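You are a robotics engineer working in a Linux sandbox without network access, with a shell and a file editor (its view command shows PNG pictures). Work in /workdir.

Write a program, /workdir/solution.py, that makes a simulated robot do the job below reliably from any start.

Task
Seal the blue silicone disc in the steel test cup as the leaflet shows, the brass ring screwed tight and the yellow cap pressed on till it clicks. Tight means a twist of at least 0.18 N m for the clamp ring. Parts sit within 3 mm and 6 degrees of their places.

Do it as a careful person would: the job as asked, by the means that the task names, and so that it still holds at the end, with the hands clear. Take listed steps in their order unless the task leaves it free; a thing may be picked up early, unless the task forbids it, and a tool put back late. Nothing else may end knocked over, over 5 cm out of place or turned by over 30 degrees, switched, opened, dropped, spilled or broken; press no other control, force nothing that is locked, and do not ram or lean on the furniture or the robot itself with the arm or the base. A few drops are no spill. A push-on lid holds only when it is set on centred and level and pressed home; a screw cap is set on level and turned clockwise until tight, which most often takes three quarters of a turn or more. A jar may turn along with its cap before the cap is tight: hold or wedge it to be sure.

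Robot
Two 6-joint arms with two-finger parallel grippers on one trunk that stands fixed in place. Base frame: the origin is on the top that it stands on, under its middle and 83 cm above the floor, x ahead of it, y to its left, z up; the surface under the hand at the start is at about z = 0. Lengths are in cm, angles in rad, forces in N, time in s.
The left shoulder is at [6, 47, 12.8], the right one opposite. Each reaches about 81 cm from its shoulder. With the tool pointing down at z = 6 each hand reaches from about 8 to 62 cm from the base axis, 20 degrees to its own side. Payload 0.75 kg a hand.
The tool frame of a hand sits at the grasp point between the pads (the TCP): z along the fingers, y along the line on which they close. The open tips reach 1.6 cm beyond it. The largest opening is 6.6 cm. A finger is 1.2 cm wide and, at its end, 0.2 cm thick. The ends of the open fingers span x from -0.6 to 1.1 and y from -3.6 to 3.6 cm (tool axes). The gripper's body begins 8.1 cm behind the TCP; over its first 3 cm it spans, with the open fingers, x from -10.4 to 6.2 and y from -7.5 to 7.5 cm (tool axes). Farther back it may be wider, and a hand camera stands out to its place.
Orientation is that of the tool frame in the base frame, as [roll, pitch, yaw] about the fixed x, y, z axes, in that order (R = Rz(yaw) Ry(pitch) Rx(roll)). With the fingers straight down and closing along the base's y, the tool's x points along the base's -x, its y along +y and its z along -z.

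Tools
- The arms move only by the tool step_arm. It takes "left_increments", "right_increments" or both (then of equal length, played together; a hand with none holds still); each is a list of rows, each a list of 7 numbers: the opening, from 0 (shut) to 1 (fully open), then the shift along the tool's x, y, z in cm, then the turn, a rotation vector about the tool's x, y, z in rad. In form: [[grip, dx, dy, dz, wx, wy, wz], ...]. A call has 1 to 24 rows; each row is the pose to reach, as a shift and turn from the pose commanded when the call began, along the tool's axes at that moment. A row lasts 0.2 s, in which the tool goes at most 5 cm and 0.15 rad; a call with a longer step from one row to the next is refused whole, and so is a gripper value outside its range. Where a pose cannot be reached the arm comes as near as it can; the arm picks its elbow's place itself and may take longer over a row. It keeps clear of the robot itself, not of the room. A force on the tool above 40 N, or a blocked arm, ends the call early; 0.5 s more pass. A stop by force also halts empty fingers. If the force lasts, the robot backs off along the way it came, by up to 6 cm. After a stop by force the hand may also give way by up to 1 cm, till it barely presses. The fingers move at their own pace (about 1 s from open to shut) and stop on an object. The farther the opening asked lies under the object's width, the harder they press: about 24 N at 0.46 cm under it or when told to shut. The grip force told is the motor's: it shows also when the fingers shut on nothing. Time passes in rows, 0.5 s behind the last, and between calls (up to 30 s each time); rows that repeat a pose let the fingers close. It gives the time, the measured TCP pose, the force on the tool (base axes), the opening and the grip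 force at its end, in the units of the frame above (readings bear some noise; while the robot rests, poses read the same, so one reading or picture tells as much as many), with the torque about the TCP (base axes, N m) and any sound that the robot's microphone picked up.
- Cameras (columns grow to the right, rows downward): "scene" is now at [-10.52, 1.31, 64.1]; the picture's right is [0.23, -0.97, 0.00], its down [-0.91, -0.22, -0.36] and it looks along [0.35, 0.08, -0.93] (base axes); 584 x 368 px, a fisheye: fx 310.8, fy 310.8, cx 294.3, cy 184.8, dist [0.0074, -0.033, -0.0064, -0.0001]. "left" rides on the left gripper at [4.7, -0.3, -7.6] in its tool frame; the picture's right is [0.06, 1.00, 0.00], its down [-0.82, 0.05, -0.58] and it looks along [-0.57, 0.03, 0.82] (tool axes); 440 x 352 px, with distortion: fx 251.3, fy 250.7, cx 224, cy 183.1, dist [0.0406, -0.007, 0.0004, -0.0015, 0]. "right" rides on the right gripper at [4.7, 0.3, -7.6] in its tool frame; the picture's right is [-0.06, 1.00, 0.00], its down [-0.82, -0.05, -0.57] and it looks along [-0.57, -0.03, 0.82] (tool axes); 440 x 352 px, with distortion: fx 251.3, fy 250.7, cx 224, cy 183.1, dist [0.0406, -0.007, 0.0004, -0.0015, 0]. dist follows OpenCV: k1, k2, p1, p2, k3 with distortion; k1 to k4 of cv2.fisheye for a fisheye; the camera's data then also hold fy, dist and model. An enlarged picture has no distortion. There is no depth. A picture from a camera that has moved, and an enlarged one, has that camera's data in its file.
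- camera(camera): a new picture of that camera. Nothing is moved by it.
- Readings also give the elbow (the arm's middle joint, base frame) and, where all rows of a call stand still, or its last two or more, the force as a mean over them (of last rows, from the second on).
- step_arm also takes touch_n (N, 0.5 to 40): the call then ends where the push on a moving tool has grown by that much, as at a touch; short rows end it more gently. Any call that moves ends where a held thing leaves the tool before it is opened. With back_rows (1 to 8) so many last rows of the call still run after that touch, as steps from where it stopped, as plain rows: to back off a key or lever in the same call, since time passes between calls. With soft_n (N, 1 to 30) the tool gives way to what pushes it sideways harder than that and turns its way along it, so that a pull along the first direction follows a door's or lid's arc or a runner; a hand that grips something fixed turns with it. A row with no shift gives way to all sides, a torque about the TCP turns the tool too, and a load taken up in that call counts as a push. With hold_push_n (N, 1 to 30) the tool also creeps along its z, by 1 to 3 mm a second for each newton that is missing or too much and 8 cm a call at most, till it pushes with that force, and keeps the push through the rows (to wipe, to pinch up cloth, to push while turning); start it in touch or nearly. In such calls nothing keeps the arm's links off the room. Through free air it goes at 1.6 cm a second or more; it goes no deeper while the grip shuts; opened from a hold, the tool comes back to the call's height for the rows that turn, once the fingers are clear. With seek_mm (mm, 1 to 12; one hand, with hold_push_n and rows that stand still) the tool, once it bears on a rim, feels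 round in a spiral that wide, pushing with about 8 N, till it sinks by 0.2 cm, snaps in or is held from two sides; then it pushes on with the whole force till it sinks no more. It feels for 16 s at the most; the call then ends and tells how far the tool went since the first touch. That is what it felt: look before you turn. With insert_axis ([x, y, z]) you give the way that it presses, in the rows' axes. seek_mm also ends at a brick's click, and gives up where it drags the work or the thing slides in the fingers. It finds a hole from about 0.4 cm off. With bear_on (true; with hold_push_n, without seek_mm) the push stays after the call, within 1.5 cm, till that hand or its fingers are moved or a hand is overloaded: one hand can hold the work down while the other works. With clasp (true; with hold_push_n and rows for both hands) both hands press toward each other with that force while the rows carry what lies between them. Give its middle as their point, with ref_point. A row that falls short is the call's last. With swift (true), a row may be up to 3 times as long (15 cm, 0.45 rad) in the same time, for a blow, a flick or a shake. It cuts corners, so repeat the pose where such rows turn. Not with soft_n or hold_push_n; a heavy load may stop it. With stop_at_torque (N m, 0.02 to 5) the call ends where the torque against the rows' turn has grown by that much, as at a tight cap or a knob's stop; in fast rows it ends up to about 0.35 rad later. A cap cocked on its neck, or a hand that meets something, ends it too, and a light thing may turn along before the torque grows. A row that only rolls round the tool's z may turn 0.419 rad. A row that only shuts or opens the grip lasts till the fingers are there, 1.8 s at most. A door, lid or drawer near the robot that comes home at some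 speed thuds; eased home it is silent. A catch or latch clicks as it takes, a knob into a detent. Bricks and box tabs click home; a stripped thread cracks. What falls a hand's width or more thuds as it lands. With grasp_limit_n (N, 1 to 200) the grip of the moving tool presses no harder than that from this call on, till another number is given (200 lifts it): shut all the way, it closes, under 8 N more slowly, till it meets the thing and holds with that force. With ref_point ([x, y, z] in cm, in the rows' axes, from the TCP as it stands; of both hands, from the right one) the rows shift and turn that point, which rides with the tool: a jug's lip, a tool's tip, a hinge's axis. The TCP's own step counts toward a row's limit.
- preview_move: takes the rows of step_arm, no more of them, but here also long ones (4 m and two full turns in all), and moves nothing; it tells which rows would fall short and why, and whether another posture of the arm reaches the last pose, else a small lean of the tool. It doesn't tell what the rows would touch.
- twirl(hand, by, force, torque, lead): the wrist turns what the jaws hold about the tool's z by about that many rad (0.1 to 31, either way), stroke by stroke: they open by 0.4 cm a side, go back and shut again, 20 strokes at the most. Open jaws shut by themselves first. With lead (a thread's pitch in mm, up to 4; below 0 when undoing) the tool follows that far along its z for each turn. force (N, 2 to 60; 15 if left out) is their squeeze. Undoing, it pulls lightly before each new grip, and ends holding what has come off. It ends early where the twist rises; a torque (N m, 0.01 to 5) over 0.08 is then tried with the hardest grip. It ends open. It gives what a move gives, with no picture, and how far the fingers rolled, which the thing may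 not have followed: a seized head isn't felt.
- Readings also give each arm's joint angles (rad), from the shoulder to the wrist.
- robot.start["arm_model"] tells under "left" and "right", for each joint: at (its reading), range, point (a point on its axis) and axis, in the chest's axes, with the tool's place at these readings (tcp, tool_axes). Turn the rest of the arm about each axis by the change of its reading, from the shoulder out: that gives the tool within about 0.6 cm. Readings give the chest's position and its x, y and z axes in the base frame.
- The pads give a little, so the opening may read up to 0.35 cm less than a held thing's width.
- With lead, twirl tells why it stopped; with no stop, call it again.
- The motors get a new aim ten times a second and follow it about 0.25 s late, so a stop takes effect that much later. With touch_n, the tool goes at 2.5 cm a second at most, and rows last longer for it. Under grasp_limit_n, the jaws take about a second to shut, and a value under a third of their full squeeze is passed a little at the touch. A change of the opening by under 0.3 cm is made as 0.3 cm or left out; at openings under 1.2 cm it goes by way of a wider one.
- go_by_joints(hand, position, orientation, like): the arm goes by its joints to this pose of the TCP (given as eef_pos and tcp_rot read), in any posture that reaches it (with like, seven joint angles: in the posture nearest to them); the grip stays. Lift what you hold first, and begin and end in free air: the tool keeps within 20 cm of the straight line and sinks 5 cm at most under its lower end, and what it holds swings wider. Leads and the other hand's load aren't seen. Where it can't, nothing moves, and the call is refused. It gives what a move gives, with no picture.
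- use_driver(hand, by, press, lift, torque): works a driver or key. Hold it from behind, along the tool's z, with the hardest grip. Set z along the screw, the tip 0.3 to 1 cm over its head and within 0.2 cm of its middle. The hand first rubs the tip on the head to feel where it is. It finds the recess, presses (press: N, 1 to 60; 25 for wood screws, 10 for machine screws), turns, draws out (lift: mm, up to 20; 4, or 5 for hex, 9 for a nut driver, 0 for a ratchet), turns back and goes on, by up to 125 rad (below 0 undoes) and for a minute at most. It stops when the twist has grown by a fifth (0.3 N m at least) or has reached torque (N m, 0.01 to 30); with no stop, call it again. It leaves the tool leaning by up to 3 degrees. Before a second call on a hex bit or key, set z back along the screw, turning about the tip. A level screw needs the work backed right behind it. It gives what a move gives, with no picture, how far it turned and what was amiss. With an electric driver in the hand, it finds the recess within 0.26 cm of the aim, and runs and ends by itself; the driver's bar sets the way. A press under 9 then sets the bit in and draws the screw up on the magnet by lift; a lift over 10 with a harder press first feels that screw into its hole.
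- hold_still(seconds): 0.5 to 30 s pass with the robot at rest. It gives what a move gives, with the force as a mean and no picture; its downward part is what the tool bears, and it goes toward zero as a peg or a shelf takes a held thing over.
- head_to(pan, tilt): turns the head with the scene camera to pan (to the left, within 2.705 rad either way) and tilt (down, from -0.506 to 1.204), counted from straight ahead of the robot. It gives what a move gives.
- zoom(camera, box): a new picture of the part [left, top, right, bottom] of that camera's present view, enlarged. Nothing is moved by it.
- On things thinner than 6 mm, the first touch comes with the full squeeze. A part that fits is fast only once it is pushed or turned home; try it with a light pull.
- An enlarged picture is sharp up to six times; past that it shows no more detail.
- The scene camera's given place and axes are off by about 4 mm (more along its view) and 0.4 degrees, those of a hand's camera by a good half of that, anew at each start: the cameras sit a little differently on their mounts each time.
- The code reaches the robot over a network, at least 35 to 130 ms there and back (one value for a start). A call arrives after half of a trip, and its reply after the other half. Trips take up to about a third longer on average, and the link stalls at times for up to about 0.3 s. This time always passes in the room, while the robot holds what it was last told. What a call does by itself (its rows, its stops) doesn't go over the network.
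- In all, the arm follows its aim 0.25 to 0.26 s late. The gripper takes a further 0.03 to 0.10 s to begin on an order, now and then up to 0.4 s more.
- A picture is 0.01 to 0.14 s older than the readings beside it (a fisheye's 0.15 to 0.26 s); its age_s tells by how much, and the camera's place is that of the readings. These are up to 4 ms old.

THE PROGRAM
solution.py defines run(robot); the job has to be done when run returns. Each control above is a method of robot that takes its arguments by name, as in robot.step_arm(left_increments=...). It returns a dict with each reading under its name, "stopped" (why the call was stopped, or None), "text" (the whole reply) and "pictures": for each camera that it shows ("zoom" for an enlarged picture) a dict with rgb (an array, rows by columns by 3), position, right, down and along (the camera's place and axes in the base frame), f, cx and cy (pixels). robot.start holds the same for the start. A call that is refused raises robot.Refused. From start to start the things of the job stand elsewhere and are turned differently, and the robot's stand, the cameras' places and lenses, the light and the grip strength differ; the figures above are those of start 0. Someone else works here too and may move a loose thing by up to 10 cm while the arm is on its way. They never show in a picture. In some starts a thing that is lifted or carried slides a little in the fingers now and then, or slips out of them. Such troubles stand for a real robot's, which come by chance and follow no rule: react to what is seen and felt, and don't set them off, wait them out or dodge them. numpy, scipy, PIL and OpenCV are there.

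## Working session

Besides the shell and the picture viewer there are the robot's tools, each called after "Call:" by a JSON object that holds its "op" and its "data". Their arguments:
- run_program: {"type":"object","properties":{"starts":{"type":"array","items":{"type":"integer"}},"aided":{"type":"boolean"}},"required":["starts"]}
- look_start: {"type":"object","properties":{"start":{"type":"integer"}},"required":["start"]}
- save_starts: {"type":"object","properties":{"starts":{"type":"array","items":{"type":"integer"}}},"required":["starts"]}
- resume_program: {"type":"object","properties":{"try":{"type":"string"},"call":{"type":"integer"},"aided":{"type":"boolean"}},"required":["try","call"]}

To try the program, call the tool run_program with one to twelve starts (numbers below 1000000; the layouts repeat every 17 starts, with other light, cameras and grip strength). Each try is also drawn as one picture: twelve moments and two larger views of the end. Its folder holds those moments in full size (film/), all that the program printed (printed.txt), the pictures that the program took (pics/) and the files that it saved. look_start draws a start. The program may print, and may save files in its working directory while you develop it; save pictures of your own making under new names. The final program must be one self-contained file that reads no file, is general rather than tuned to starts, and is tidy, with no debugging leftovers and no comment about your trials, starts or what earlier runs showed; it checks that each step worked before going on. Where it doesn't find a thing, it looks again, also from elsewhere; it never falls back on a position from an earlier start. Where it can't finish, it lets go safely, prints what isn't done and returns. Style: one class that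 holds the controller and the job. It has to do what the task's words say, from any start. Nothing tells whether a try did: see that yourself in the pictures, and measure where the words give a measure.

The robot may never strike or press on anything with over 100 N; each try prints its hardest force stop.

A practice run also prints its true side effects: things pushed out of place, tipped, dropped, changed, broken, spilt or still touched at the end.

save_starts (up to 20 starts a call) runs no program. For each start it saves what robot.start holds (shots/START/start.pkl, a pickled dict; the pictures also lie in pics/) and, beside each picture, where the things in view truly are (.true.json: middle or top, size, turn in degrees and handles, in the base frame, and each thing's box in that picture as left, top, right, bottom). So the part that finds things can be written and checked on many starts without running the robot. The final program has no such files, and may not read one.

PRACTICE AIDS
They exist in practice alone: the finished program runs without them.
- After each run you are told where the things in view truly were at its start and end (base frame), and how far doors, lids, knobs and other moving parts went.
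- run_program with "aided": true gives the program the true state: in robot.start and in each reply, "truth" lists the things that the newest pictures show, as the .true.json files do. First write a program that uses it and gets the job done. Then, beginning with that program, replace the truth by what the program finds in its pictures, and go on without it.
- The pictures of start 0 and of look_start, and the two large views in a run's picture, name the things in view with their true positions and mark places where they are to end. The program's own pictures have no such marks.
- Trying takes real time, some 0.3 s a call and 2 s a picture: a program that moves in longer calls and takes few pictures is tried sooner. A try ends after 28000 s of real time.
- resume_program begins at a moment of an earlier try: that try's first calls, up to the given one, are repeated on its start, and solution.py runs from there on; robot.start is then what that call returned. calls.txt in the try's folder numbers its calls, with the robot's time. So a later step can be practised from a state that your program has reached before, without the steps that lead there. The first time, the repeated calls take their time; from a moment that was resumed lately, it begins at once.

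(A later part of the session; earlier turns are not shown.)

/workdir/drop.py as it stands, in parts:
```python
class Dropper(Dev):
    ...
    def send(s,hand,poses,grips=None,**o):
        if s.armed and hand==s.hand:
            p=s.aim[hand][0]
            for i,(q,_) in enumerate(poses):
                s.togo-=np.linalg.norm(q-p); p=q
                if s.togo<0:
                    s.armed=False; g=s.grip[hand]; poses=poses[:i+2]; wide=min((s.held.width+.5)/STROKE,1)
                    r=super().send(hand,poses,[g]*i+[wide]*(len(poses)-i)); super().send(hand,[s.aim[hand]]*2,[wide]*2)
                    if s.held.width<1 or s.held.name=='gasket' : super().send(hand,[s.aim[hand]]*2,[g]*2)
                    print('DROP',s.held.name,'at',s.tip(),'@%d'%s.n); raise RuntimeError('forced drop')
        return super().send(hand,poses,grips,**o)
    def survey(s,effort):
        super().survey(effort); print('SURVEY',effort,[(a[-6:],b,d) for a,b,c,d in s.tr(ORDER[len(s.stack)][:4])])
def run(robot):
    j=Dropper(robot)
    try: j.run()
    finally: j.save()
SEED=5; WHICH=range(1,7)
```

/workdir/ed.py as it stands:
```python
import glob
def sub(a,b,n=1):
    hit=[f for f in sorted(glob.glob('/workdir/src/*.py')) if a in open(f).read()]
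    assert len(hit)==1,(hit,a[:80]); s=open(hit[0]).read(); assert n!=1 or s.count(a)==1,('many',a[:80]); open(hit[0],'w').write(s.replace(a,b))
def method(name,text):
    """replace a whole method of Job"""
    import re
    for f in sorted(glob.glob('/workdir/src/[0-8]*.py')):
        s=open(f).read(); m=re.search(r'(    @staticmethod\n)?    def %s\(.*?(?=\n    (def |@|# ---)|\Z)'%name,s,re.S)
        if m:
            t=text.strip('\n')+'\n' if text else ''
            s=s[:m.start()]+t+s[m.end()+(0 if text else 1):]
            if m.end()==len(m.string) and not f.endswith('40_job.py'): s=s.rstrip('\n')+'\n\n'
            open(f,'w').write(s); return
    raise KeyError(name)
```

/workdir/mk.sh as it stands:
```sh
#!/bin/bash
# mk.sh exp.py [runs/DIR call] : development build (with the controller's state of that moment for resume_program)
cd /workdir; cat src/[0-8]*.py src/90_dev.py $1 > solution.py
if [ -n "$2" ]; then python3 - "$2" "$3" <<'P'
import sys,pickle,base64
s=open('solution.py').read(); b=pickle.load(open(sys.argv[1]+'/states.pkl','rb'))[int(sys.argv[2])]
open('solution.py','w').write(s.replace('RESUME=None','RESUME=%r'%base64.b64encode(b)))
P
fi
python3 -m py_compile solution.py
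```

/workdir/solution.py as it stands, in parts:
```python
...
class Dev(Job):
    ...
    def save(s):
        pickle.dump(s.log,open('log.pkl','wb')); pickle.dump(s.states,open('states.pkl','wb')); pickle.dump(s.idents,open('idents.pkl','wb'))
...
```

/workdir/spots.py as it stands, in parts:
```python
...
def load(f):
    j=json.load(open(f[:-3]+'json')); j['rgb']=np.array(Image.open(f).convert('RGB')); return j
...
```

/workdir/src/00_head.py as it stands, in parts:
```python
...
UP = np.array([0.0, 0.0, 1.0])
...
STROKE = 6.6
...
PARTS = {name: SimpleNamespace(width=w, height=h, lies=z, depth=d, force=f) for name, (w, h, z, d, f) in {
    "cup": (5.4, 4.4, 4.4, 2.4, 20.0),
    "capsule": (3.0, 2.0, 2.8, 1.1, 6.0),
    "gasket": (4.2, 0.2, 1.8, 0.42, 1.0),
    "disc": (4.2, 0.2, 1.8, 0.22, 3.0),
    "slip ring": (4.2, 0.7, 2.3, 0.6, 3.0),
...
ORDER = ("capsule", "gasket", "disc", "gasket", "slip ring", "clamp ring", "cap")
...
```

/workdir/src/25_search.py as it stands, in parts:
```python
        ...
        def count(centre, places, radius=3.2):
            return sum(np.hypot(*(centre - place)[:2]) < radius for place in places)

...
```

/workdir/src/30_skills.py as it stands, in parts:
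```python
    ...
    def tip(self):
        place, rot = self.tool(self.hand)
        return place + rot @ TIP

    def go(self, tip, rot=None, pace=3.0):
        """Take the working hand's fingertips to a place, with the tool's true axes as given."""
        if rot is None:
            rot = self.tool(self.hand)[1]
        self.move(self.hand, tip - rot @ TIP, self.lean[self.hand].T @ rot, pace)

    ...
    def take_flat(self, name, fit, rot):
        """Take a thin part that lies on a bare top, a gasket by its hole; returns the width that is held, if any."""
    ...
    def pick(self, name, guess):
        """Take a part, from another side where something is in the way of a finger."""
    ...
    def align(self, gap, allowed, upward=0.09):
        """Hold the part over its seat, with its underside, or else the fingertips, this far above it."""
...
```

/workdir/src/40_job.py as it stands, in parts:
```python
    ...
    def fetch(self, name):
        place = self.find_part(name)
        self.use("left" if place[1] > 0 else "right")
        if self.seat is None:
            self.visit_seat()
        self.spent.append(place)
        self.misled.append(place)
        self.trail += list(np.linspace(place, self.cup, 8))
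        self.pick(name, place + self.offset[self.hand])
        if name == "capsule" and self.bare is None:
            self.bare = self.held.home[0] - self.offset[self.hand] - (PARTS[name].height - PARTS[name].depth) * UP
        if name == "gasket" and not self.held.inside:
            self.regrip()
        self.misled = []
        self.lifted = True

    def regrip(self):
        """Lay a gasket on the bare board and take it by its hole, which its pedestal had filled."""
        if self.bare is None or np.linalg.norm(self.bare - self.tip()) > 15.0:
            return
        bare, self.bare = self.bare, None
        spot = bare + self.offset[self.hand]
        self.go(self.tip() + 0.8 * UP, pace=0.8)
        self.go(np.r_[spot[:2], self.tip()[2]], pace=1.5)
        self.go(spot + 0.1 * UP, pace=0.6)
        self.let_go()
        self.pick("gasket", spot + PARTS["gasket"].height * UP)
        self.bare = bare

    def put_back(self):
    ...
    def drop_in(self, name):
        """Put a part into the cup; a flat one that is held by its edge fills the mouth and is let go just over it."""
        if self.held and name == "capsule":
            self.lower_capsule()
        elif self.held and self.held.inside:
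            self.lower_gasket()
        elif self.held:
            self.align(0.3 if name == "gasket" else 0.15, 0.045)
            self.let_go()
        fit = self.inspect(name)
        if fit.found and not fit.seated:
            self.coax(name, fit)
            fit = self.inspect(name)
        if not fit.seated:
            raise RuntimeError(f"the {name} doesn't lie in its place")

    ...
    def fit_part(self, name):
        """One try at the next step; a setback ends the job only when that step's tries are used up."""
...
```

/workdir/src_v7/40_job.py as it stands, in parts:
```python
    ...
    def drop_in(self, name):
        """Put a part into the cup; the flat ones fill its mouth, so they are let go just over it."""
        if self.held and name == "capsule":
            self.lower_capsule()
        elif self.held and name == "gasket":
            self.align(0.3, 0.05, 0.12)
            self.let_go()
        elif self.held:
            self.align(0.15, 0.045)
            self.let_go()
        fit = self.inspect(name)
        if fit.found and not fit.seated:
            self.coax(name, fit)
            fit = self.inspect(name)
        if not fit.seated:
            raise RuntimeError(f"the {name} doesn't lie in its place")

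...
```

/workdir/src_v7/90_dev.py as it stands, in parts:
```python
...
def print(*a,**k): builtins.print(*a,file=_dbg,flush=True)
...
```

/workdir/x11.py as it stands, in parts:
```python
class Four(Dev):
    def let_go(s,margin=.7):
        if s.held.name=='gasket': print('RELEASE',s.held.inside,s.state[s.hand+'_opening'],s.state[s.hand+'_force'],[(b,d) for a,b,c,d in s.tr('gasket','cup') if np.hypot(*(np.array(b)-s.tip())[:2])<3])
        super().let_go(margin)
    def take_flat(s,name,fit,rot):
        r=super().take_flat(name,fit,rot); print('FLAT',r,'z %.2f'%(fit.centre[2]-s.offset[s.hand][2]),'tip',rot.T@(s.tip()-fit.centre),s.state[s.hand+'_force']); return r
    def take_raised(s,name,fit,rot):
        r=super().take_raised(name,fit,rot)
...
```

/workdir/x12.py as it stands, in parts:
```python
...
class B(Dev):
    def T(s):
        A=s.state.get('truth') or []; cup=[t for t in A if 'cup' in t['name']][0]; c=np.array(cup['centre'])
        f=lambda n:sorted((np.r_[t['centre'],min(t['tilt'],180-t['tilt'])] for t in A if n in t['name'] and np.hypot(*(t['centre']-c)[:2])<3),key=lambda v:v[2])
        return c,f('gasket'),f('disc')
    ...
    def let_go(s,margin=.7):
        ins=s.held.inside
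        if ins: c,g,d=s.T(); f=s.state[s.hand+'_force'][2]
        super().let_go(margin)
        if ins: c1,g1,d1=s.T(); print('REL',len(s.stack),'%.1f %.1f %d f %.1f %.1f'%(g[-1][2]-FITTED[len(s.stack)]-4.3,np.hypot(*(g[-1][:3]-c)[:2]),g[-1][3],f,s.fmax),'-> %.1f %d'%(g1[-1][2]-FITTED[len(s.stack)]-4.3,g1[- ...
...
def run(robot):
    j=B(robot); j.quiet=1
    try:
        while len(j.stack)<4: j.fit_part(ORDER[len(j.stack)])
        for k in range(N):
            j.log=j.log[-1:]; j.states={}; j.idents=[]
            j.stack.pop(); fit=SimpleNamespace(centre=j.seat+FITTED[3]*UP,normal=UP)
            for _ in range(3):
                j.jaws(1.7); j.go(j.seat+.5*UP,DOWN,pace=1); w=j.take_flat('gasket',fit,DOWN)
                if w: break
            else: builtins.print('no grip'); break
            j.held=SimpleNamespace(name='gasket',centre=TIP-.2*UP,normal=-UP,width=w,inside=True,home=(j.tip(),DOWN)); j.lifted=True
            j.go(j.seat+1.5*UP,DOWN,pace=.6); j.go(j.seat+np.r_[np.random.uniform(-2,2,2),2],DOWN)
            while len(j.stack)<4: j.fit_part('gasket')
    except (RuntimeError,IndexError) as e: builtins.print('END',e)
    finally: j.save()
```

```bash
cd /workdir; cat > rel.py <<'E'
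import sys,glob,re,numpy as np
for d in sorted(glob.glob(f'runs/{sys.argv[1]}_start*')):
    t=open(d+'/dbg.txt').read()
    A=np.array([[float(x) for x in m] for m in re.findall(r'REL \d (\S+) (\S+) (\S+) f (\S+) (\S+) -> (\S+) (\S+) cup (\S+)',t)])
    print(d[-3:],len(A),'height hist',np.histogram(A[:,0],[-1,.05,.15,.25,.35,.55,2])[0],'fmax p50/max',np.percentile(A[:,4],[50,100]),'lodged',int((A[:,5]>.05).sum()),'cup shift mean/max',A[:,7].mean().round(2),A[:,7].max(),'setbacks',t.count('SETBACK'),'inspF',t.count('INSPECT False'),'flat none',t.count('BLOCKED'))
    for l in re.findall(r'SETBACK.*',t)[:4]: print('    ',l)
E
python3 rel.py 089; grep REL runs/089_start144/dbg.txt | head -14
```

```text
130 32 height hist [19  6  5  0  1  1] fmax p50/max [1.15 6.8 ] lodged 1 cup shift mean/max 0.04 0.3 setbacks 0 inspF 1 flat none 0
132 32 height hist [10 10 11  1  0  0] fmax p50/max [1.05 4.9 ] lodged 0 cup shift mean/max 0.03 0.2 setbacks 0 inspF 0 flat none 0
138 32 height hist [11 13  3  2  0  3] fmax p50/max [1.  8.8] lodged 1 cup shift mean/max 0.03 0.2 setbacks 0 inspF 1 flat none 3
144 32 height hist [11 15  3  2  0  1] fmax p50/max [0.9 9.5] lodged 0 cup shift mean/max 0.03 0.1 setbacks 1 inspF 0 flat none 1
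     SETBACK the cup is not where it was seen @8
REL 1 0.9 0.1 1 f 2.0 9.5 -> 0.0 0 cup 0.1 [np.float64(3.4)]
REL 3 0.1 0.0 2 f 0.5 1.5 -> 0.0 0 cup 0.0 [np.float64(3.4), np.float64(3.8), np.float64(3.6)]
REL 3 0.1 0.1 1 f -2.0 0.7 -> 0.0 0 cup 0.0 [np.float64(3.4), np.float64(3.8), np.float64(3.6)]
REL 3 0.1 0.1 1 f -0.8 0.5 -> 0.0 0 cup 0.0 [np.float64(3.4), np.float64(3.8), np.float64(3.6)]
REL 3 0.0 0.1 1 f -1.2 0.4 -> 0.0 0 cup 0.0 [np.float64(3.4), np.float64(3.8), np.float64(3.6)]
REL 3 0.2 0.0 1 f -0.8 1.5 -> 0.0 0 cup 0.0 [np.float64(3.4), np.float64(3.8), np.float64(3.6)]
REL 3 0.2 0.1 1 f -1.4 0.6 -> 0.0 0 cup 0.0 [np.float64(3.4), np.float64(3.8), np.float64(3.6)]
REL 3 0.0 0.0 1 f 0.2 2.8 -> 0.0 0 cup 0.1 [np.float64(3.4), np.float64(3.8), np.float64(3.6)]
REL 3 0.1 0.1 1 f -0.9 0.6 -> 0.0 0 cup 0.0 [np.float64(3.4), np.float64(3.8), np.float64(3.6)]
REL 3 0.0 0.1 0 f 1.0 1.6 -> 0.0 0 cup 0.1 [np.float64(3.4), np.float64(3.8), np.float64(3.6)]
REL 3 0.0 0.1 0 f 0.8 5.1 -> 0.0 0 cup 0.1 [np.float64(3.4), np.float64(3.8), np.float64(3.6)]
REL 3 0.1 0.0 2 f -1.4 1.2 -> 0.0 0 cup 0.0 [np.float64(3.4), np.float64(3.8), np.float64(3.6)]
REL 3 0.1 0.0 1 f -1.1 0.8 -> 0.0 0 cup 0.0 [np.float64(3.4), np.float64(3.8), np.float64(3.6)]
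REL 3 0.0 0.1 0 f 1.3 4.5 -> 0.0 0 cup 0.0 [np.float64(3.4), np.float64(3.8), np.float64(3.6)]
```

```bash
cd /workdir
python3 - <<'E'
from ed import *
sub('''        if name == "gasket" and not self.held.inside:
            self.regrip()
''','''        if name == "gasket" and "disc" in self.stack and not self.held.inside:
            self.regrip()
''')
method('regrip','''
    def regrip(self):
        """Lay a gasket on the bare board and take it by its hole, so that it can be lowered onto the disc."""
        spot = self.bare + self.offset[self.hand]
        if np.linalg.norm(spot - self.tip()) > 15.0:
            return
        self.trail += list(np.linspace(self.bare, self.cup, 8))
        self.go(self.tip() + 0.8 * UP, pace=0.8)
        self.go(np.r_[spot[:2], self.tip()[2]], pace=1.5)
        self.go(spot + 0.1 * UP, pace=0.6)
        self.let_go()
        self.pick("gasket", spot + PARTS["gasket"].height * UP)
''')
sub('''        elif self.held:
            self.align(0.3 if name == "gasket" else 0.15, 0.045)
''','''        elif self.held and name == "gasket":
            self.align(0.3, 0.05, 0.12)
            self.let_go()
        elif self.held:
            self.align(0.15, 0.045)
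''')
s=open('drop.py').read()
s=s.replace("wide=min((s.held.width+.5)/STROKE,1)","wide=min((s.held.width+(-.6 if s.held.inside else .5))/STROKE,1)").replace("if s.held.width<1 or s.held.name=='gasket' :","if s.held.name=='gasket':")
open('drop.py','w').write(s)
open('drop4.py','w').write(s.replace("try: j.run()","try:\n        while len(j.stack)<4: j.fit_part(ORDER[len(j.stack)])").replace("SEED=5; WHICH=range(1,7)","SEED=8; WHICH=(1,3)").replace("    def survey(s,effort):","""    def take_flat(s,name,fit,rot):
        r=super().take_flat(name,fit,rot); print('FLAT',r,'z %.2f'%(fit.centre[2]-s.offset[s.hand][2]),'tilt %.0f'%np.degrees(np.arccos(fit.normal[2])),'tip',rot.T@(s.tip()-fit.centre)); return r
    def survey(s,effort):"""))
E
./mk.sh drop4.py && echo ok
```

```text
ok
```

Call:
{"op": "run_program", "data": {"starts": [136,137,139,140,141,143,145,146], "aided": true}}

```text
start 136: the program crashed; ended at 1208 s after 733 calls; force stops 0; side effects: none; picture: runs/090_start136/film.png
truly, at the start (base frame, cm): test cup middle [2.5, -23.5, 2.2], turned -140.0 degrees; desiccant capsule middle [29.5, 14.4, 1.8], turned -78.0 degrees; flat gasket middle [22.2, 12.9, 1.7], turned -78.0 degrees; silicone disc middle [23.8, 5.1, 1.7], turned -78.0 degrees; flat gasket middle [31.1, 6.6, 1.7], turned -78.0 degrees; slip ring middle [21.6, -14.4, 2.0], turned -89.0 degrees; clamp ring middle [38.6, -27.2, 1.2], turned -127.0 degrees; dust cap middle [11.1, 6.5, 0.6], turned -108.0 degrees; rubber strip middle [35.0, 60.0, 1.9], turned 180.0 degrees; parts board middle [35.0, 60.5, 0.8], turned 180.0 degrees; strip fixture middle [54.0, 58.8, 3.7], turned 180.0 degrees; wiring chart middle [65.0, 42.7, 17.6], turned 180.0 degrees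; table sign middle [54.0, 28.0, 5.5], turned -174.0 degrees; sealed button tin middle [23.5, -42.5, 1.7], turned -97.0 degrees; sealed pad case middle [32.2, -42.5, 1.6], turned -86.0 degrees; parts board middle [27.0, -42.5, 0.4], turned -90.0 degrees
truly, at the end (base frame, cm): test cup middle [17.9, -5.0, 2.2], turned -141.0 degrees; silicone disc middle [17.9, -5.0, 3.6], turned -101.0 degrees; flat gasket middle [30.3, -6.6, 0.1], turned -37.0 degrees; slip ring middle [21.6, -14.4, 2.0], turned -89.0 degrees; clamp ring middle [38.6, -27.2, 1.2], turned -127.0 degrees; dust cap middle [11.1, 6.5, 0.6], turned -108.0 degrees; sealed button tin middle [23.5, -42.5, 1.7], turned -97.0 degrees; parts board middle [27.0, -42.5, 0.4], turned -90.0 degrees; sealed pad case middle [32.2, -42.5, 1.6], turned -86.0 degrees; parts board middle [24.6, -18.3, 0.9], turned -89.0 degrees; parts board middle [25.9, 9.6, 0.9], turned -78.0 degrees; rubber strip middle [35.0, 60.0, 1.9], turned 180.0 degrees; parts board middle [35.0, 60.5, 0.8], turned 180.0 degrees; table sign middle [54.0, 28.0, 5.5], turned -174.0 degrees
truly, parts that move: sixth island drawer slides from 0 (shut) to 360 (open) mm: 0 at the start, 0 to 0 on the way, 0 at the end
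Traceback (most recent call last):
  File "solution.py", line 1386, in run
    while len(j.stack)<4: j.fit_part(ORDER[len(j.stack)])
                          ~~~~~~~~~~^^^^^^^^^^^^^^^^^^^^^
  File "solution.py", line 1352, in fit_part
    print(s.n,'=====',name); super().fit_part(name); print('TRUTH',s.tr('cup',name[:4]))
                             ~~~~~~~~~~~~~~~~^^^^^^
  File "solution.py", line 1258, in fit_part
    self.try_part(name)
    ~~~~~~~~~~~~~^^^^^^
  File "solution.py", line 1336, in try_part
    try: super().try_part(name)
         ~~~~~~~~~~~~~~~~^^^^^^
  File "solution.py", line 1252, in try_part
    self.fetch(name)
    ~~~~~~~~~~^^^^^^
  File "solution.py", line 1012, in fetch
    place = self.find_part(name)
  File "solution.py", line 652, in find_part
    return self.find(name, EDGES[name], heights, 0.55 if name == "clamp ring" else 0.77)
           ~~~~~~~~~^^^^^^^^^^^^^^^^^^^^^^^^^^^^^^^^^^^^^^^^^^^^^^^^^^^^^^^^^^^^^^^^^^^^
  File "solution.py", line 1320, in find
    c=super().find(name,*a); print(s.n,'FIND',name,c); return c
  File "solution.py", line 638, in find
    raise RuntimeError(f"the {name} is nowhere to be seen")
RuntimeError: the gasket is nowhere to be seen

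start 137: the program crashed; ended at 713 s after 372 calls; force stops 0; side effects: none; picture: runs/090_start137/film.png
truly, at the start (base frame, cm): test cup middle [22.9, -5.2, 2.2], turned -177.0 degrees; desiccant capsule middle [30.1, 24.3, 1.8], turned -97.0 degrees; flat gasket middle [22.6, 25.2, 1.7], turned -97.0 degrees; silicone disc middle [21.6, 17.3, 1.7], turned -97.0 degrees; flat gasket middle [29.1, 16.4, 1.7], turned -97.0 degrees; slip ring middle [21.5, -15.6, 2.0], turned -97.0 degrees; clamp ring middle [27.8, -20.3, 2.0], turned -98.0 degrees; dust cap middle [14.8, -29.0, 1.0], turned -149.0 degrees; parts board middle [24.0, -19.9, 0.9], turned -97.0 degrees; parts board middle [25.1, 20.9, 0.9], turned -97.0 degrees; table sign middle [54.0, 28.0, 5.5], turned -174.0 degrees; leaflet middle [67.3, -6.1, 13.3], turned -102.0 degrees; sealed pad case middle [32.2, -42.5, 1.6], turned -86.0 degrees; parts board middle [27.0, -42.5, 0.4], turned -90.0 degrees; sealed button tin middle [23.5, -42.5, 1.7], turned -97.0 degrees; wiring chart middle [65.0, 42.7, 17.6], turned 180.0 degrees
truly, at the end (base frame, cm): test cup middle [22.9, -5.2, 2.2], turned -177.0 degrees; desiccant capsule middle [28.2, 19.2, 2.4], turned -109.0 degrees; flat gasket middle [22.6, 25.2, 1.7], turned -97.0 degrees; silicone disc middle [21.6, 17.3, 1.7], turned -97.0 degrees; flat gasket middle [29.1, 16.4, 1.7], turned -97.0 degrees; slip ring middle [21.5, -15.6, 2.0], turned -97.0 degrees; clamp ring middle [27.8, -20.3, 2.0], turned -98.0 degrees; dust cap middle [14.8, -29.0, 1.0], turned -149.0 degrees; parts board middle [25.1, 20.9, 0.9], turned -97.0 degrees; sealed button tin middle [23.5, -42.5, 1.7], turned -97.0 degrees; parts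 board middle [27.0, -42.5, 0.4], turned -90.0 degrees; sealed pad case middle [32.2, -42.5, 1.6], turned -86.0 degrees; table sign middle [54.0, 28.0, 5.5], turned -174.0 degrees; parts board middle [24.0, -19.9, 0.9], turned -97.0 degrees; rubber strip middle [35.0, 60.0, 1.9], turned 180.0 degrees; parts board middle [35.0, 60.5, 0.8], turned 180.0 degrees
truly, parts that move: sixth island drawer slides from 0 (shut) to 360 (open) mm: 0 at the start, 0 to 0 on the way, 0 at the end
Traceback (most recent call last):
  File "solution.py", line 1386, in run
    while len(j.stack)<4: j.fit_part(ORDER[len(j.stack)])
                          ~~~~~~~~~~^^^^^^^^^^^^^^^^^^^^^
  File "solution.py", line 1352, in fit_part
    print(s.n,'=====',name); super().fit_part(name); print('TRUTH',s.tr('cup',name[:4]))
                             ~~~~~~~~~~~~~~~~^^^^^^
  File "solution.py", line 1258, in fit_part
    self.try_part(name)
    ~~~~~~~~~~~~~^^^^^^
  File "solution.py", line 1336, in try_part
    try: super().try_part(name)
         ~~~~~~~~~~~~~~~~^^^^^^
  File "solution.py", line 1252, in try_part
    self.fetch(name)
    ~~~~~~~~~~^^^^^^
  File "solution.py", line 1019, in fetch
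    self.pick(name, place + self.offset[self.hand])
    ~~~~~~~~~^^^^^^^^^^^^^^^^^^^^^^^^^^^^^^^^^^^^^^
  File "solution.py", line 927, in pick
    fit, rot = self.approach(name, guess, 4.0 if attempt == 0 else 2.5)
               ~~~~~~~~~~~~~^^^^^^^^^^^^^^^^^^^^^^^^^^^^^^^^^^^^^^^^^^^
  File "solution.py", line 830, in approach
    raise RuntimeError(f"the {name} is not where it was seen")
RuntimeError: the capsule is not where it was seen

start 139: the program ran to its end; ended at 470 s after 303 calls; force stops 0; side effects: none; picture: runs/090_start139/film.png
truly, at the start (base frame, cm): test cup middle [11.7, 12.3, 2.2], turned -98.0 degrees; desiccant capsule middle [30.0, 17.7, 1.8], turned -88.0 degrees; flat gasket middle [22.5, 17.5, 1.7], turned -88.0 degrees; silicone disc middle [22.7, 9.5, 1.7], turned -88.0 degrees; flat gasket middle [30.2, 9.7, 1.7], turned -88.0 degrees; slip ring middle [18.0, -15.9, 2.0], turned -100.0 degrees; clamp ring middle [29.6, -29.9, 1.6], turned 29.0 degrees; dust cap middle [10.3, 2.2, 0.6], turned -56.0 degrees; parts board middle [20.2, -20.4, 0.9], turned -100.0 degrees; parts board middle [25.6, 13.6, 0.9], turned -88.0 degrees; table sign middle [54.0, 28.0, 5.5], turned -174.0 degrees; sealed pad case middle [32.2, -42.5, 1.6], turned -86.0 degrees; parts board middle [27.0, -42.5, 0.4], turned -90.0 degrees; sealed button tin middle [23.5, -42.5, 1.7], turned -97.0 degrees; wiring chart middle [65.0, 42.7, 17.6], turned 180.0 degrees; leaflet middle [71.8, -11.6, 13.3], turned -104.0 degrees
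truly, at the end (base frame, cm): test cup middle [19.1, -3.0, 2.2], turned -99.0 degrees; desiccant capsule middle [19.1, -2.9, 2.0], turned -98.0 degrees; flat gasket middle [19.1, -3.0, 3.8], turned -84.0 degrees; silicone disc middle [19.1, -3.0, 3.6], turned -89.0 degrees; flat gasket middle [19.1, -2.9, 3.4], turned -90.0 degrees; slip ring middle [18.0, -15.9, 2.0], turned -100.0 degrees; clamp ring middle [29.6, -29.9, 1.6], turned 29.0 degrees; dust cap middle [10.3, 2.2, 0.6], turned -56.0 degrees; parts board middle [20.2, -20.4, 0.9], turned -100.0 degrees; parts board middle [25.6, 13.7, 0.9], turned -88.0 degrees; sealed button tin middle [23.5, -42.5, 1.7], turned -97.0 degrees; parts board middle [27.0, -42.5, 0.4], turned -90.0 degrees; sealed pad case middle [32.2, -42.5, 1.6], turned -86.0 degrees; sixth island drawer middle [8.2, -16.0, -17.1], slid to 0.0 (shut 0.0, open 36.0)
truly, parts that move: sixth island drawer slides from 0 (shut) to 360 (open) mm: 0 at the start, 0 to 0 on the way, 0 at the end

start 140: the program ran to its end; ended at 483 s after 342 calls; force stops 0; side effects: none; picture: runs/090_start140/film.png
truly, at the start (base frame, cm): test cup middle [24.9, 4.6, 2.2], turned -5.0 degrees; desiccant capsule middle [28.3, 28.8, 1.8], turned -68.0 degrees; flat gasket middle [21.4, 26.1, 1.7], turned -68.0 degrees; silicone disc middle [24.3, 18.6, 1.7], turned -68.0 degrees; flat gasket middle [31.3, 21.4, 1.7], turned -68.0 degrees; slip ring middle [14.8, -14.3, 2.0], turned -99.0 degrees; clamp ring middle [39.9, -28.8, 1.2], turned 58.0 degrees; dust cap middle [15.0, 2.3, 0.6], turned 91.0 degrees; parts board middle [25.6, 23.5, 0.9], turned -68.0 degrees; table sign middle [54.0, 28.0, 5.5], turned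 -174.0 degrees; parts board middle [17.2, -18.7, 0.9], turned -99.0 degrees; leaflet middle [67.1, -8.5, 13.3], turned -104.0 degrees; wiring chart middle [65.0, 42.7, 17.6], turned 180.0 degrees; sealed pad case middle [32.2, -42.5, 1.6], turned -86.0 degrees; rubber strip middle [35.0, 60.0, 1.9], turned 180.0 degrees; parts board middle [35.0, 60.5, 0.8], turned 180.0 degrees
truly, at the end (base frame, cm): test cup middle [24.9, 4.6, 2.2], turned -5.0 degrees; flat gasket middle [24.9, 4.6, 3.8], turned 25.0 degrees; silicone disc middle [24.9, 4.6, 3.6], turned -68.0 degrees; flat gasket middle [24.9, 4.6, 3.4], turned -55.0 degrees; slip ring middle [14.8, -14.3, 2.0], turned -99.0 degrees; clamp ring middle [39.9, -28.8, 1.2], turned 58.0 degrees; dust cap middle [15.0, 2.3, 0.6], turned 91.0 degrees; parts board middle [25.8, 23.5, 0.9], turned -68.0 degrees; sealed button tin middle [23.5, -42.5, 1.7], turned -97.0 degrees; parts board middle [17.2, -18.7, 0.9], turned -99.0 degrees; parts board middle [27.0, -42.5, 0.4], turned -90.0 degrees; sealed pad case middle [32.2, -42.5, 1.6], turned -86.0 degrees; table sign middle [54.0, 28.0, 5.5], turned -174.0 degrees; leaflet middle [67.1, -8.5, 13.3], turned -104.0 degrees
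truly, parts that move: sixth island drawer slides from 0 (shut) to 360 (open) mm: 0 at the start, 0 to 0 on the way, 0 at the end

start 141: the program ran to its end; ended at 565 s after 421 calls; force stops 0; side effects: none; picture: runs/090_start141/film.png
truly, at the start (base frame, cm): test cup middle [17.4, 2.8, 2.2], turned -23.0 degrees; desiccant capsule middle [28.4, 25.8, 1.8], turned -78.0 degrees; flat gasket middle [21.1, 24.3, 1.7], turned -78.0 degrees; silicone disc middle [22.8, 16.5, 1.7], turned -78.0 degrees; flat gasket middle [30.1, 18.0, 1.7], turned -78.0 degrees; slip ring middle [22.8, -13.9, 2.0], turned -123.0 degrees; clamp ring middle [29.5, -29.3, 1.6], turned 22.0 degrees; dust cap middle [13.7, -24.9, 1.1], turned 28.0 degrees; parts board middle [24.9, 21.0, 0.9], turned -78.0 degrees; table sign middle [54.0, 28.0, 5.5], turned -174.0 degrees; parts board middle [23.2, -18.9, 0.9], turned -123.0 degrees; wiring chart middle [65.0, 42.8, 17.6], turned -180.0 degrees; rubber strip middle [35.0, 60.0, 1.9], turned -180.0 degrees; parts board middle [35.0, 60.5, 0.8], turned -180.0 degrees
truly, at the end (base frame, cm): test cup middle [17.4, 2.8, 2.2], turned -23.0 degrees; flat gasket middle [17.5, 2.8, 3.8], turned -11.0 degrees; silicone disc middle [17.5, 2.8, 3.6], turned -80.0 degrees; flat gasket middle [17.4, 2.8, 3.4], turned -84.0 degrees; slip ring middle [22.8, -13.9, 2.0], turned -123.0 degrees; clamp ring middle [29.5, -29.3, 1.6], turned 22.0 degrees; dust cap middle [13.7, -24.9, 1.1], turned 28.0 degrees; parts board middle [24.9, 21.2, 0.9], turned -78.0 degrees; parts board middle [23.2, -18.9, 0.9], turned -123.0 degrees; sealed button tin middle [23.5, -42.5, 1.7], turned -97.0 degrees; parts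 board middle [27.0, -42.5, 0.4], turned -90.0 degrees; sealed pad case middle [32.2, -42.5, 1.6], turned -86.0 degrees; sixth island drawer middle [8.2, -16.0, -17.1], slid to 0.0 (shut 0.0, open 36.0); table sign middle [54.0, 28.0, 5.5], turned -174.0 degrees
truly, parts that move: sixth island drawer slides from 0 (shut) to 360 (open) mm: 0 at the start, 0 to 0 on the way, 0 at the end

start 143: the program ran to its end; ended at 531 s after 326 calls; force stops 0; side effects: none; picture: runs/090_start143/film.png
truly, at the start (base frame, cm): test cup middle [24.4, -5.4, 2.2], turned -154.0 degrees; desiccant capsule middle [30.5, 18.8, 1.8], turned -114.0 degrees; flat gasket middle [23.6, 22.0, 1.7], turned -114.0 degrees; silicone disc middle [20.3, 14.7, 1.7], turned -114.0 degrees; flat gasket middle [27.1, 11.6, 1.7], turned -114.0 degrees; slip ring middle [19.8, -17.6, 2.0], turned -90.0 degrees; clamp ring middle [36.7, -20.9, 1.2], turned -99.0 degrees; dust cap middle [11.3, -30.6, 0.6], turned -172.0 degrees; parts board middle [22.8, -21.6, 0.9], turned -90.0 degrees; parts board middle [24.7, 17.1, 0.9], turned -114.0 degrees; sealed pad case middle [32.2, -42.5, 1.6], turned -86.0 degrees; table sign middle [54.0, 28.0, 5.5], turned -174.0 degrees; sealed button tin middle [23.5, -42.5, 1.7], turned -97.0 degrees; parts board middle [27.0, -42.5, 0.4], turned -90.0 degrees; leaflet middle [65.0, -11.3, 13.3], turned -106.0 degrees
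truly, at the end (base frame, cm): test cup middle [24.4, -5.3, 2.2], turned -155.0 degrees; desiccant capsule middle [24.3, -5.2, 2.0], turned -104.0 degrees; silicone disc middle [24.4, -5.3, 3.6], turned -113.0 degrees; flat gasket middle [24.3, -5.3, 3.8], turned -149.0 degrees; slip ring middle [19.8, -17.6, 2.0], turned -90.0 degrees; clamp ring middle [36.7, -20.9, 1.2], turned -99.0 degrees; dust cap middle [11.3, -30.6, 0.6], turned -172.0 degrees; parts board middle [22.8, -21.6, 0.9], turned -90.0 degrees; parts board middle [25.2, 16.8, 0.9], turned -116.0 degrees; sealed button tin middle [23.5, -42.5, 1.7], turned -97.0 degrees; parts board middle [27.0, -42.5, 0.4], turned -90.0 degrees; sealed pad case middle [32.2, -42.5, 1.6], turned -86.0 degrees; sixth island drawer middle [8.2, -16.0, -17.1], slid to 0.0 (shut 0.0, open 36.0); leaflet middle [65.0, -11.3, 13.3], turned -106.0 degrees; table sign middle [54.0, 28.0, 5.5], turned -174.0 degrees
truly, parts that move: sixth island drawer slides from 0 (shut) to 360 (open) mm: 0 at the start, 0 to 0 on the way, 0 at the end

start 145: the program ran to its end; ended at 433 s after 269 calls; force stops 0; side effects: none; picture: runs/090_start145/film.png
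truly, at the start (base frame, cm): test cup middle [17.8, 4.2, 2.2], turned -4.0 degrees; desiccant capsule middle [28.6, 27.6, 1.8], turned -74.0 degrees; flat gasket middle [21.4, 25.5, 1.7], turned -74.0 degrees; silicone disc middle [23.6, 17.8, 1.7], turned -74.0 degrees; flat gasket middle [30.8, 19.9, 1.7], turned -74.0 degrees; slip ring middle [22.6, -14.4, 2.0], turned -90.0 degrees; clamp ring middle [31.3, -31.3, 1.2], turned 92.0 degrees; dust cap middle [16.4, -26.5, 1.1], turned 0.0 degrees; parts board middle [25.4, 22.5, 0.9], turned -74.0 degrees; parts board middle [25.6, -18.4, 0.9], turned -90.0 degrees; table sign middle [54.0, 28.0, 5.5], turned -174.0 degrees; wiring chart middle [65.0, 42.7, 17.6], turned 180.0 degrees; leaflet middle [71.9, -6.6, 13.3], turned -80.0 degrees; sealed pad case middle [32.2, -42.5, 1.6], turned -86.0 degrees; rubber strip middle [35.0, 60.0, 1.9], turned 180.0 degrees; parts board middle [27.0, -42.5, 0.4], turned -90.0 degrees
truly, at the end (base frame, cm): test cup middle [17.8, 4.0, 2.2], turned -4.0 degrees; desiccant capsule middle [17.8, 4.1, 2.0], turned -74.0 degrees; silicone disc middle [17.9, 4.0, 3.6], turned -75.0 degrees; flat gasket middle [17.8, 4.1, 3.8], turned -95.0 degrees; slip ring middle [22.6, -14.4, 2.0], turned -90.0 degrees; clamp ring middle [31.3, -31.3, 1.2], turned 92.0 degrees; dust cap middle [16.4, -26.5, 1.1], turned 0.0 degrees; parts board middle [25.3, 22.6, 0.9], turned -74.0 degrees; parts board middle [25.6, -18.4, 0.9], turned -90.0 degrees; sealed button tin middle [23.5, -42.5, 1.7], turned -97.0 degrees; parts board middle [27.0, -42.5, 0.4], turned -90.0 degrees; sealed pad case middle [32.2, -42.5, 1.6], turned -86.0 degrees; sixth island drawer middle [8.2, -16.0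, -17.1], slid to 0.0 (shut 0.0, open 36.0); table sign middle [54.0, 28.0, 5.5], turned -174.0 degrees
truly, parts that move: sixth island drawer slides from 0 (shut) to 360 (open) mm: 0 at the start, 0 to 0 on the way, 0 at the end

start 146: the program ran to its end; ended at 547 s after 403 calls; force stops 0; side effects: none; picture: runs/090_start146/film.png
truly, at the start (base frame, cm): test cup middle [19.1, -6.9, 2.2], turned 177.0 degrees; desiccant capsule middle [30.9, 22.3, 1.8], turned -103.0 degrees; flat gasket middle [23.6, 24.0, 1.7], turned -103.0 degrees; silicone disc middle [21.8, 16.2, 1.7], turned -103.0 degrees; flat gasket middle [29.1, 14.5, 1.7], turned -103.0 degrees; slip ring middle [22.0, -16.6, 2.0], turned -100.0 degrees; clamp ring middle [34.5, -23.4, 1.6], turned 24.0 degrees; dust cap middle [17.6, 3.1, 0.6], turned -174.0 degrees; parts board middle [25.6, 19.4, 0.9], turned -103.0 degrees; parts board middle [24.3, -21.1, 0.9], turned -100.0 degrees; table sign middle [54.0, 28.0, 5.5], turned -174.0 degrees; sealed pad case middle [32.2, -42.5, 1.6], turned -86.0 degrees; sealed button tin middle [23.5, -42.5, 1.7], turned -97.0 degrees; parts board middle [27.0, -42.5, 0.4], turned -90.0 degrees; leaflet middle [73.6, -2.6, 13.3], turned -79.0 degrees; wiring chart middle [65.0, 42.7, 17.6], turned 180.0 degrees
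truly, at the end (base frame, cm): test cup middle [19.2, -6.8, 2.2], turned 177.0 degrees; desiccant capsule middle [19.1, -6.8, 2.0], turned -93.0 degrees; silicone disc middle [19.2, -6.8, 3.6], turned -102.0 degrees; flat gasket middle [19.2, -6.8, 3.8], turned -118.0 degrees; slip ring middle [22.0, -16.6, 2.0], turned -100.0 degrees; clamp ring middle [34.5, -23.4, 1.6], turned 24.0 degrees; dust cap middle [17.6, 3.1, 0.6], turned -174.0 degrees; parts board middle [24.3, -21.1, 0.9], turned -100.0 degrees; parts board middle [25.6, 19.4, 0.9], turned -104.0 degrees; sixth island drawer middle [8.2, -16.0, -17.1], slid to 0.0 (shut 0.0, open 36.0); sealed button tin middle [23.5, -42.5, 1.7], turned -97.0 degrees; rubber strip middle [35.0, 60.0, 1.9], turned 180.0 degrees; parts board middle [27.0, -42.5, 0.4], turned -90.0 degrees; parts board middle [35.0, 60.5, 0.8], turned 180.0 degrees; sealed pad case middle [32.2, -42.5, 1.6], turned -86.0 degrees; table sign middle [54.0, 28.0, 5.5], turned -174.0 degrees
truly, parts that move: sixth island drawer slides from 0 (shut) to 360 (open) mm: 0 at the start, 0 to 0 on the way, 0 at the end
```

```bash
cd /workdir; for s in 136 139 140 141 143 145 146; do echo "== $s"; grep -E "DROP|FLAT|SETBACK|INSPECT False gasket True|FIND gasket" runs/090_start$s/dbg.txt | cut -c1-110 | head -16; done; echo; echo == 137; grep -vE "^[0-9]+  (feel)" runs/090_start137/dbg.txt | cut -c1-170 | sed -n 1,40p
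```

```text
== 136
69 FIND gasket [31.16  6.42  1.8 ]
DROP gasket at [23.1  -0.84  5.59] @173
SETBACK forced drop @173
SETBACK the gasket is not in the fingers @177
185 FIND gasket [22.33 12.79  1.8 ]
SETBACK stopped in row 6 (left hand): the held thing left the tool; the comman @233
SETBACK the disc is not in the fingers @237
FLAT 4.2 z 1.17 tilt 4 tip [-0.01 -0.22  0.26]
299 FIND gasket [23.14 -0.29  1.8 ]
FLAT 2.58 z 0.71 tilt 18 tip [-0.24 -0.08  0.1 ]
DROP gasket at [24.02 -0.52  5.26] @323
SETBACK forced drop @323
SETBACK the gasket is not in the fingers @324
333 FIND gasket [23.26 -0.58  1.8 ]
SETBACK the gasket is not where it was seen @336
SETBACK the gasket is nowhere to be seen @381
== 139
74 FIND gasket [22.93 17.62  1.8 ]
DROP gasket at [22.23 17.4   3.72] @96
SETBACK forced drop @96
SETBACK the gasket is not in the fingers @100
109 FIND gasket [31.41  9.97  0.8 ]
172 FIND gasket [23.22 18.29  0.8 ]
FLAT 2.58 z 0.77 tilt 0 tip [-0.04 -0.14  0.12]
DROP gasket at [26.13 10.27  3.49] @255
SETBACK forced drop @255
SETBACK the gasket is not in the fingers @256
265 FIND gasket [29.42 15.06  0.8 ]
FLAT 2.58 z 0.75 tilt 0 tip [-0.01 -0.16  0.08]
== 140
46 FIND gasket [20.94 26.64  1.8 ]
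DROP gasket at [23.42 11.98  3.35] @127
SETBACK forced drop @127
SETBACK the gasket is not in the fingers @131
140 FIND gasket [30.93 21.99  1.8 ]
275 FIND gasket [23.35 13.71  0.8 ]
FLAT 2.58 z 0.88 tilt 19 tip [-0.15 -0.08  0.09]
DROP gasket at [24.07  7.88  6.05] @292
SETBACK forced drop @292
SETBACK the gasket is not in the fingers @293
301 FIND gasket [23.13 10.1   0.8 ]
FLAT 2.58 z 0.09 tilt 0 tip [-0.05 -0.21  0.11]
== 141
45 FIND gasket [29.31 17.76  1.8 ]
DROP gasket at [28.4  16.41  3.19] @97
SETBACK forced drop @97
SETBACK the gasket is not in the fingers @101
110 FIND gasket [29.31 17.76  1.8 ]
207 FIND gasket [20.85 24.34  0.8 ]
FLAT 2.58 z 1.02 tilt 0 tip [-0.03 -0.16  0.11]
DROP gasket at [20.46  9.71  3.09] @363
SETBACK forced drop @363
SETBACK the gasket is not in the fingers @364
373 FIND gasket [20.96 11.77  0.8 ]
FLAT 2.58 z 0.96 tilt 22 tip [-0.04 -0.02  0.06]
== 143
49 FIND gasket [23.04 22.1   1.8 ]
DROP gasket at [23.91 12.95  3.39] @74
SETBACK forced drop @74
SETBACK the gasket is not in the fingers @78
87 FIND gasket [26.55 11.74  1.8 ]
SETBACK the gasket is not in the fingers @117
126 FIND gasket [23.04 17.21  1.8 ]
FLAT 2.58 z 0.95 tilt 0 tip [ 0.01 -0.02  0.11]
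198 FIND gasket [27.35 11.26  0.8 ]
FLAT 2.58 z 0.95 tilt 1 tip [-0.05 -0.13  0.06]
DROP gasket at [26.64  2.97  4.97] @272
SETBACK forced drop @272
SETBACK the gasket is not in the fingers @273
282 FIND gasket [25.34  1.79  0.8 ]
FLAT 2.58 z 0.18 tilt 1 tip [0.05 0.01 0.12]
FLAT 2.58 z 0.17 tilt 1 tip [-0.01 -0.17  0.14]
== 145
50 FIND gasket [31.53 19.75  0.8 ]
DROP gasket at [22.9  10.12  2.87] @108
SETBACK forced drop @108
SETBACK the gasket is not in the fingers @109
118 FIND gasket [21.47 25.29  1.8 ]
196 FIND gasket [22.8  10.28  0.8 ]
FLAT 2.58 z 0.22 tilt 0 tip [-0.11 -0.18  0.08]
DROP gasket at [19.4   6.19  5.07] @212
SETBACK forced drop @212
SETBACK the gasket is not in the fingers @213
222 FIND gasket [21.94  9.65  0.8 ]
FLAT 2.58 z 0.25 tilt 0 tip [-0.08 -0.09  0.12]
== 146
50 FIND gasket [28.96 14.12  0.8 ]
DROP gasket at [22.88  0.91  5.33] @191
SETBACK forced drop @191
SETBACK the gasket is not in the fingers @195
204 FIND gasket [23.04 23.41  1.8 ]
331 FIND gasket [21.1 -0.1  1.8]
FLAT 2.58 z 0.07 tilt 0 tip [-0.07  0.01  0.12]
DROP gasket at [22.4 -2.3  5.5] @352
SETBACK forced drop @352
SETBACK the gasket is not in the fingers @353
362 FIND gasket [21.81 -0.2   0.8 ]
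FLAT 2.58 z 0.05 tilt 0 tip [-0.15  0.11  0.08]

== 137
0 ===== capsule
SURVEY 0 [('apsule', [30.1, 24.3, 1.8], 0)]
6 FIND cup [22.83 -5.13  4.4 ]
6 FIND capsule [30.   24.41  2.8 ]
8 16s cup OK q0.91 s0.88 tool [ 0.72 -1.    4.34] tilt [-1.8  1.7] at [22.47 -6.03  4.04] d [-0.36 -0.9  -0.36]
10 20s cup OK q0.91 s1.00 tool [-0.4  -0.12  1.76] tilt [-0.1  0. ] at [22.3  -5.86  4.09] d [ 0.01 -0.01  0.04]
12 24s capsule OK q0.85 s1.00 tool [-0.15  0.73  4.53] tilt [-0.6 -0.6] at [29.82 24.08  2.53] d [0.35 0.39 0.03]
14 26s capsule OK q0.83 s1.00 tool [-0.04 -0.07  0.53] tilt [-0.6 -0.7] at [29.77 24.03  2.59] d [-0.05 -0.04  0.07]
18 32s capsule OK q0.84 s1.00 tool [ 0.01 -0.05 -1.09] tilt [-0.6 -0.5] at [29.79 23.99  2.61] d [ 0.02 -0.04  0.01]
19  jaws 0.0 6.0 -> 2.88 5.4
21 37s capsule OK q0.86 s0.77 tool [-0.04  0.   -1.13] tilt [-0.7 -0.4] at [29.73 24.15  3.07] d [0.03 0.   0.02]
26 STOPPED stopped in row 9 (left hand): the held thing left the tool; the commanded pose is now the measured one
SETBACK stopped in row 9 (left hand): the held thing left the tool; the comman @26
TRUTH [('test cup', [22.9, -5.2, 2.2], -177.0, 0), ('desiccant capsule', [28.2, 19.2, 2.4], -109.0, 38)]
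26 ===== capsule
27 44s capsule NO q0.11 s0.35 tool [-0.23 -0.04 -1.19] tilt [ 0.9 -1. ] at [26.5  10.6   5.05] d [ 0.19 -0.05  0.05]
27 44s capsule NO q0.08 s0.47 tool [-0.    0.05 -1.18] tilt [-0.6 -0.7] at [26.28 10.7   5.04] d [-0.03  0.05  0.04]
SETBACK the capsule is not in the fingers @30
TRUTH [('test cup', [22.9, -5.2, 2.2], -177.0, 0), ('desiccant capsule', [28.2, 19.2, 2.4], -109.0, 38)]
31 ===== capsule
34 55s cup OK q0.95 s1.00 tool [-0.19 -0.08  2.37] tilt [ 0.1 -0. ] at [22.29 -5.86  4.12] d [-0.01 -0.    0.03]
34 55s capsule NO q0.20 s1.00 tool [-0.28  0.1   3.61] tilt [-3.5  7.1] at [22.39 -5.67  2.88] d [0.1  0.19 0.31]
34 55s capsule NO q0.41 s1.00 tool [ 0.45 -0.11  1.63] tilt [1.3 0.5] at [21.65 -5.89  4.85] d [-0.64 -0.03  0.53]
34 55s capsule NO q0.21 s1.00 tool [-1.09 -0.09  2.08] tilt [2.9 0.6] at [23.19 -5.87  4.42] d [-0.2  -0.01  0.1 ]
34 55s capsule NO q0.21 s1.00 tool [-0.3   0.82  2.32] tilt [5.7 0.2] at [22.41 -4.96  4.17] d [-0.43 -0.05 -0.15]
34 55s capsule NO q0.22 s1.00 tool [-0.16  0.91  2.1 ] tilt [1.5 3.2] at [22.26 -4.86  4.39] d [0.52 0.04 0.07]
34 55s capsule NO q0.39 s1.00 tool [ 0.47 -0.12  1.72] tilt [-6.7 -0.2] at [21.62 -5.89  4.76] d [ 0.44 -0.03  0.44]
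34 55s capsule NO q0.21 s1.00 tool [-0.14 -0.87  1.84] tilt [0.6 1.8] at [22.24 -6.65  4.65] d [0.5  0.16 0.33]
34 55s capsule NO q0.21 s1.00 tool [-0.26 -0.91  2.14] tilt [-1.8  4. ] at [22.36 -6.69  4.35] d [-0.48  0.12  0.03]
INSPECT False capsule False [-0.64 -0.03  0.73]
SURVEY 0 [('apsule', [28.2, 19.2, 2.4], 38)]
39 FIND capsule [28.34 16.14  2.8 ]
41 74s capsule NO q0.37 s1.00 tool [-0.44  0.54  2.77] tilt [-0.4 -0.2] at [27.97 15.83  3.43] d [0.16 0.42 0.93]
41 74s capsule NO q0.44 s1.00 tool [-0.5   0.52  2.92] tilt [-1.8 -3.2] at [28.03 15.81  3.28] d [0.22 0.41 0.78]
SETBACK the capsule is not where it was seen @41
TRUTH [('test cup', [22.9, -5.2, 2.2], -177.0, 0), ('desiccant capsule', [28.2, 19.2, 2.4], -109.0, 38)]
42 ===== capsule
44 91s cup OK q0.92 s1.00 tool [-0.22 -0.02  2.15] tilt [ 0.1 -0. ] at [22.31 -5.84  4.11] d [ 0.02  0.02 -0.01]
44 91s capsule NO q0.19 s1.00 tool [-0.36  0.17  3.53] tilt [-3.4  5.3] at [22.46 -5.64  2.74] d [0.14 0.2  0.18]
44 91s capsule NO q0.39 s1.00 tool [ 0.45 -0.08  1.24] tilt [-3.7  5.4] at [21.64 -5.91  5.02] d [-0.68 -0.06  0.7 ]
```

```bash
cd /workdir
cp final_v7.py solution.py
python3 - <<'E'
import glob,json,numpy as np
from PIL import Image
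def crop(d,P,idx,half=60,sc=3):
    out=[]
    for f in sorted(glob.glob(f'runs/{d}/pics/*_zoom.json')):
        j=json.load(open(f)); p=np.array(j['position']); A=np.array([j[k] for k in('right','down','along')]); l=A@(P-p)
        if p[2]<40: continue
        u=np.array([j['cx'],j['cy']])+j.get('f',j.get('fx'))*l[:2]/l[2]
        im=Image.open(f[:-4]+'png').convert('RGB')
        if 0<u[0]<im.width and 0<u[1]<im.height: out.append((f,im.crop((int(u[0])-half,int(u[1])-half,int(u[0])+half,int(u[1])+half)).resize((2*half*sc,)*2,Image.LANCZOS)))
    print([o[0][-13:] for o in out[idx]]); return [o[1] for o in out[idx]]
a=crop('090_start136',np.array([30.3,-6.6,.2]),slice(-3,None))+crop('090_start137',np.array([28.2,19.2,2.4]),slice(-1,None))
m=Image.new('RGB',(360*4,360+352))
for k,i in enumerate(a): m.paste(i,(360*k,0))
fs=sorted(glob.glob('runs/090_start137/v0[3-9]*caps.jpg'))
m.paste(Image.open('runs/090_start137/v041_caps.jpg'),(0,360))
m.save('m.png')
E
```

```text
['770_zoom.json', '771_zoom.json', '772_zoom.json']
['394_zoom.json']
```

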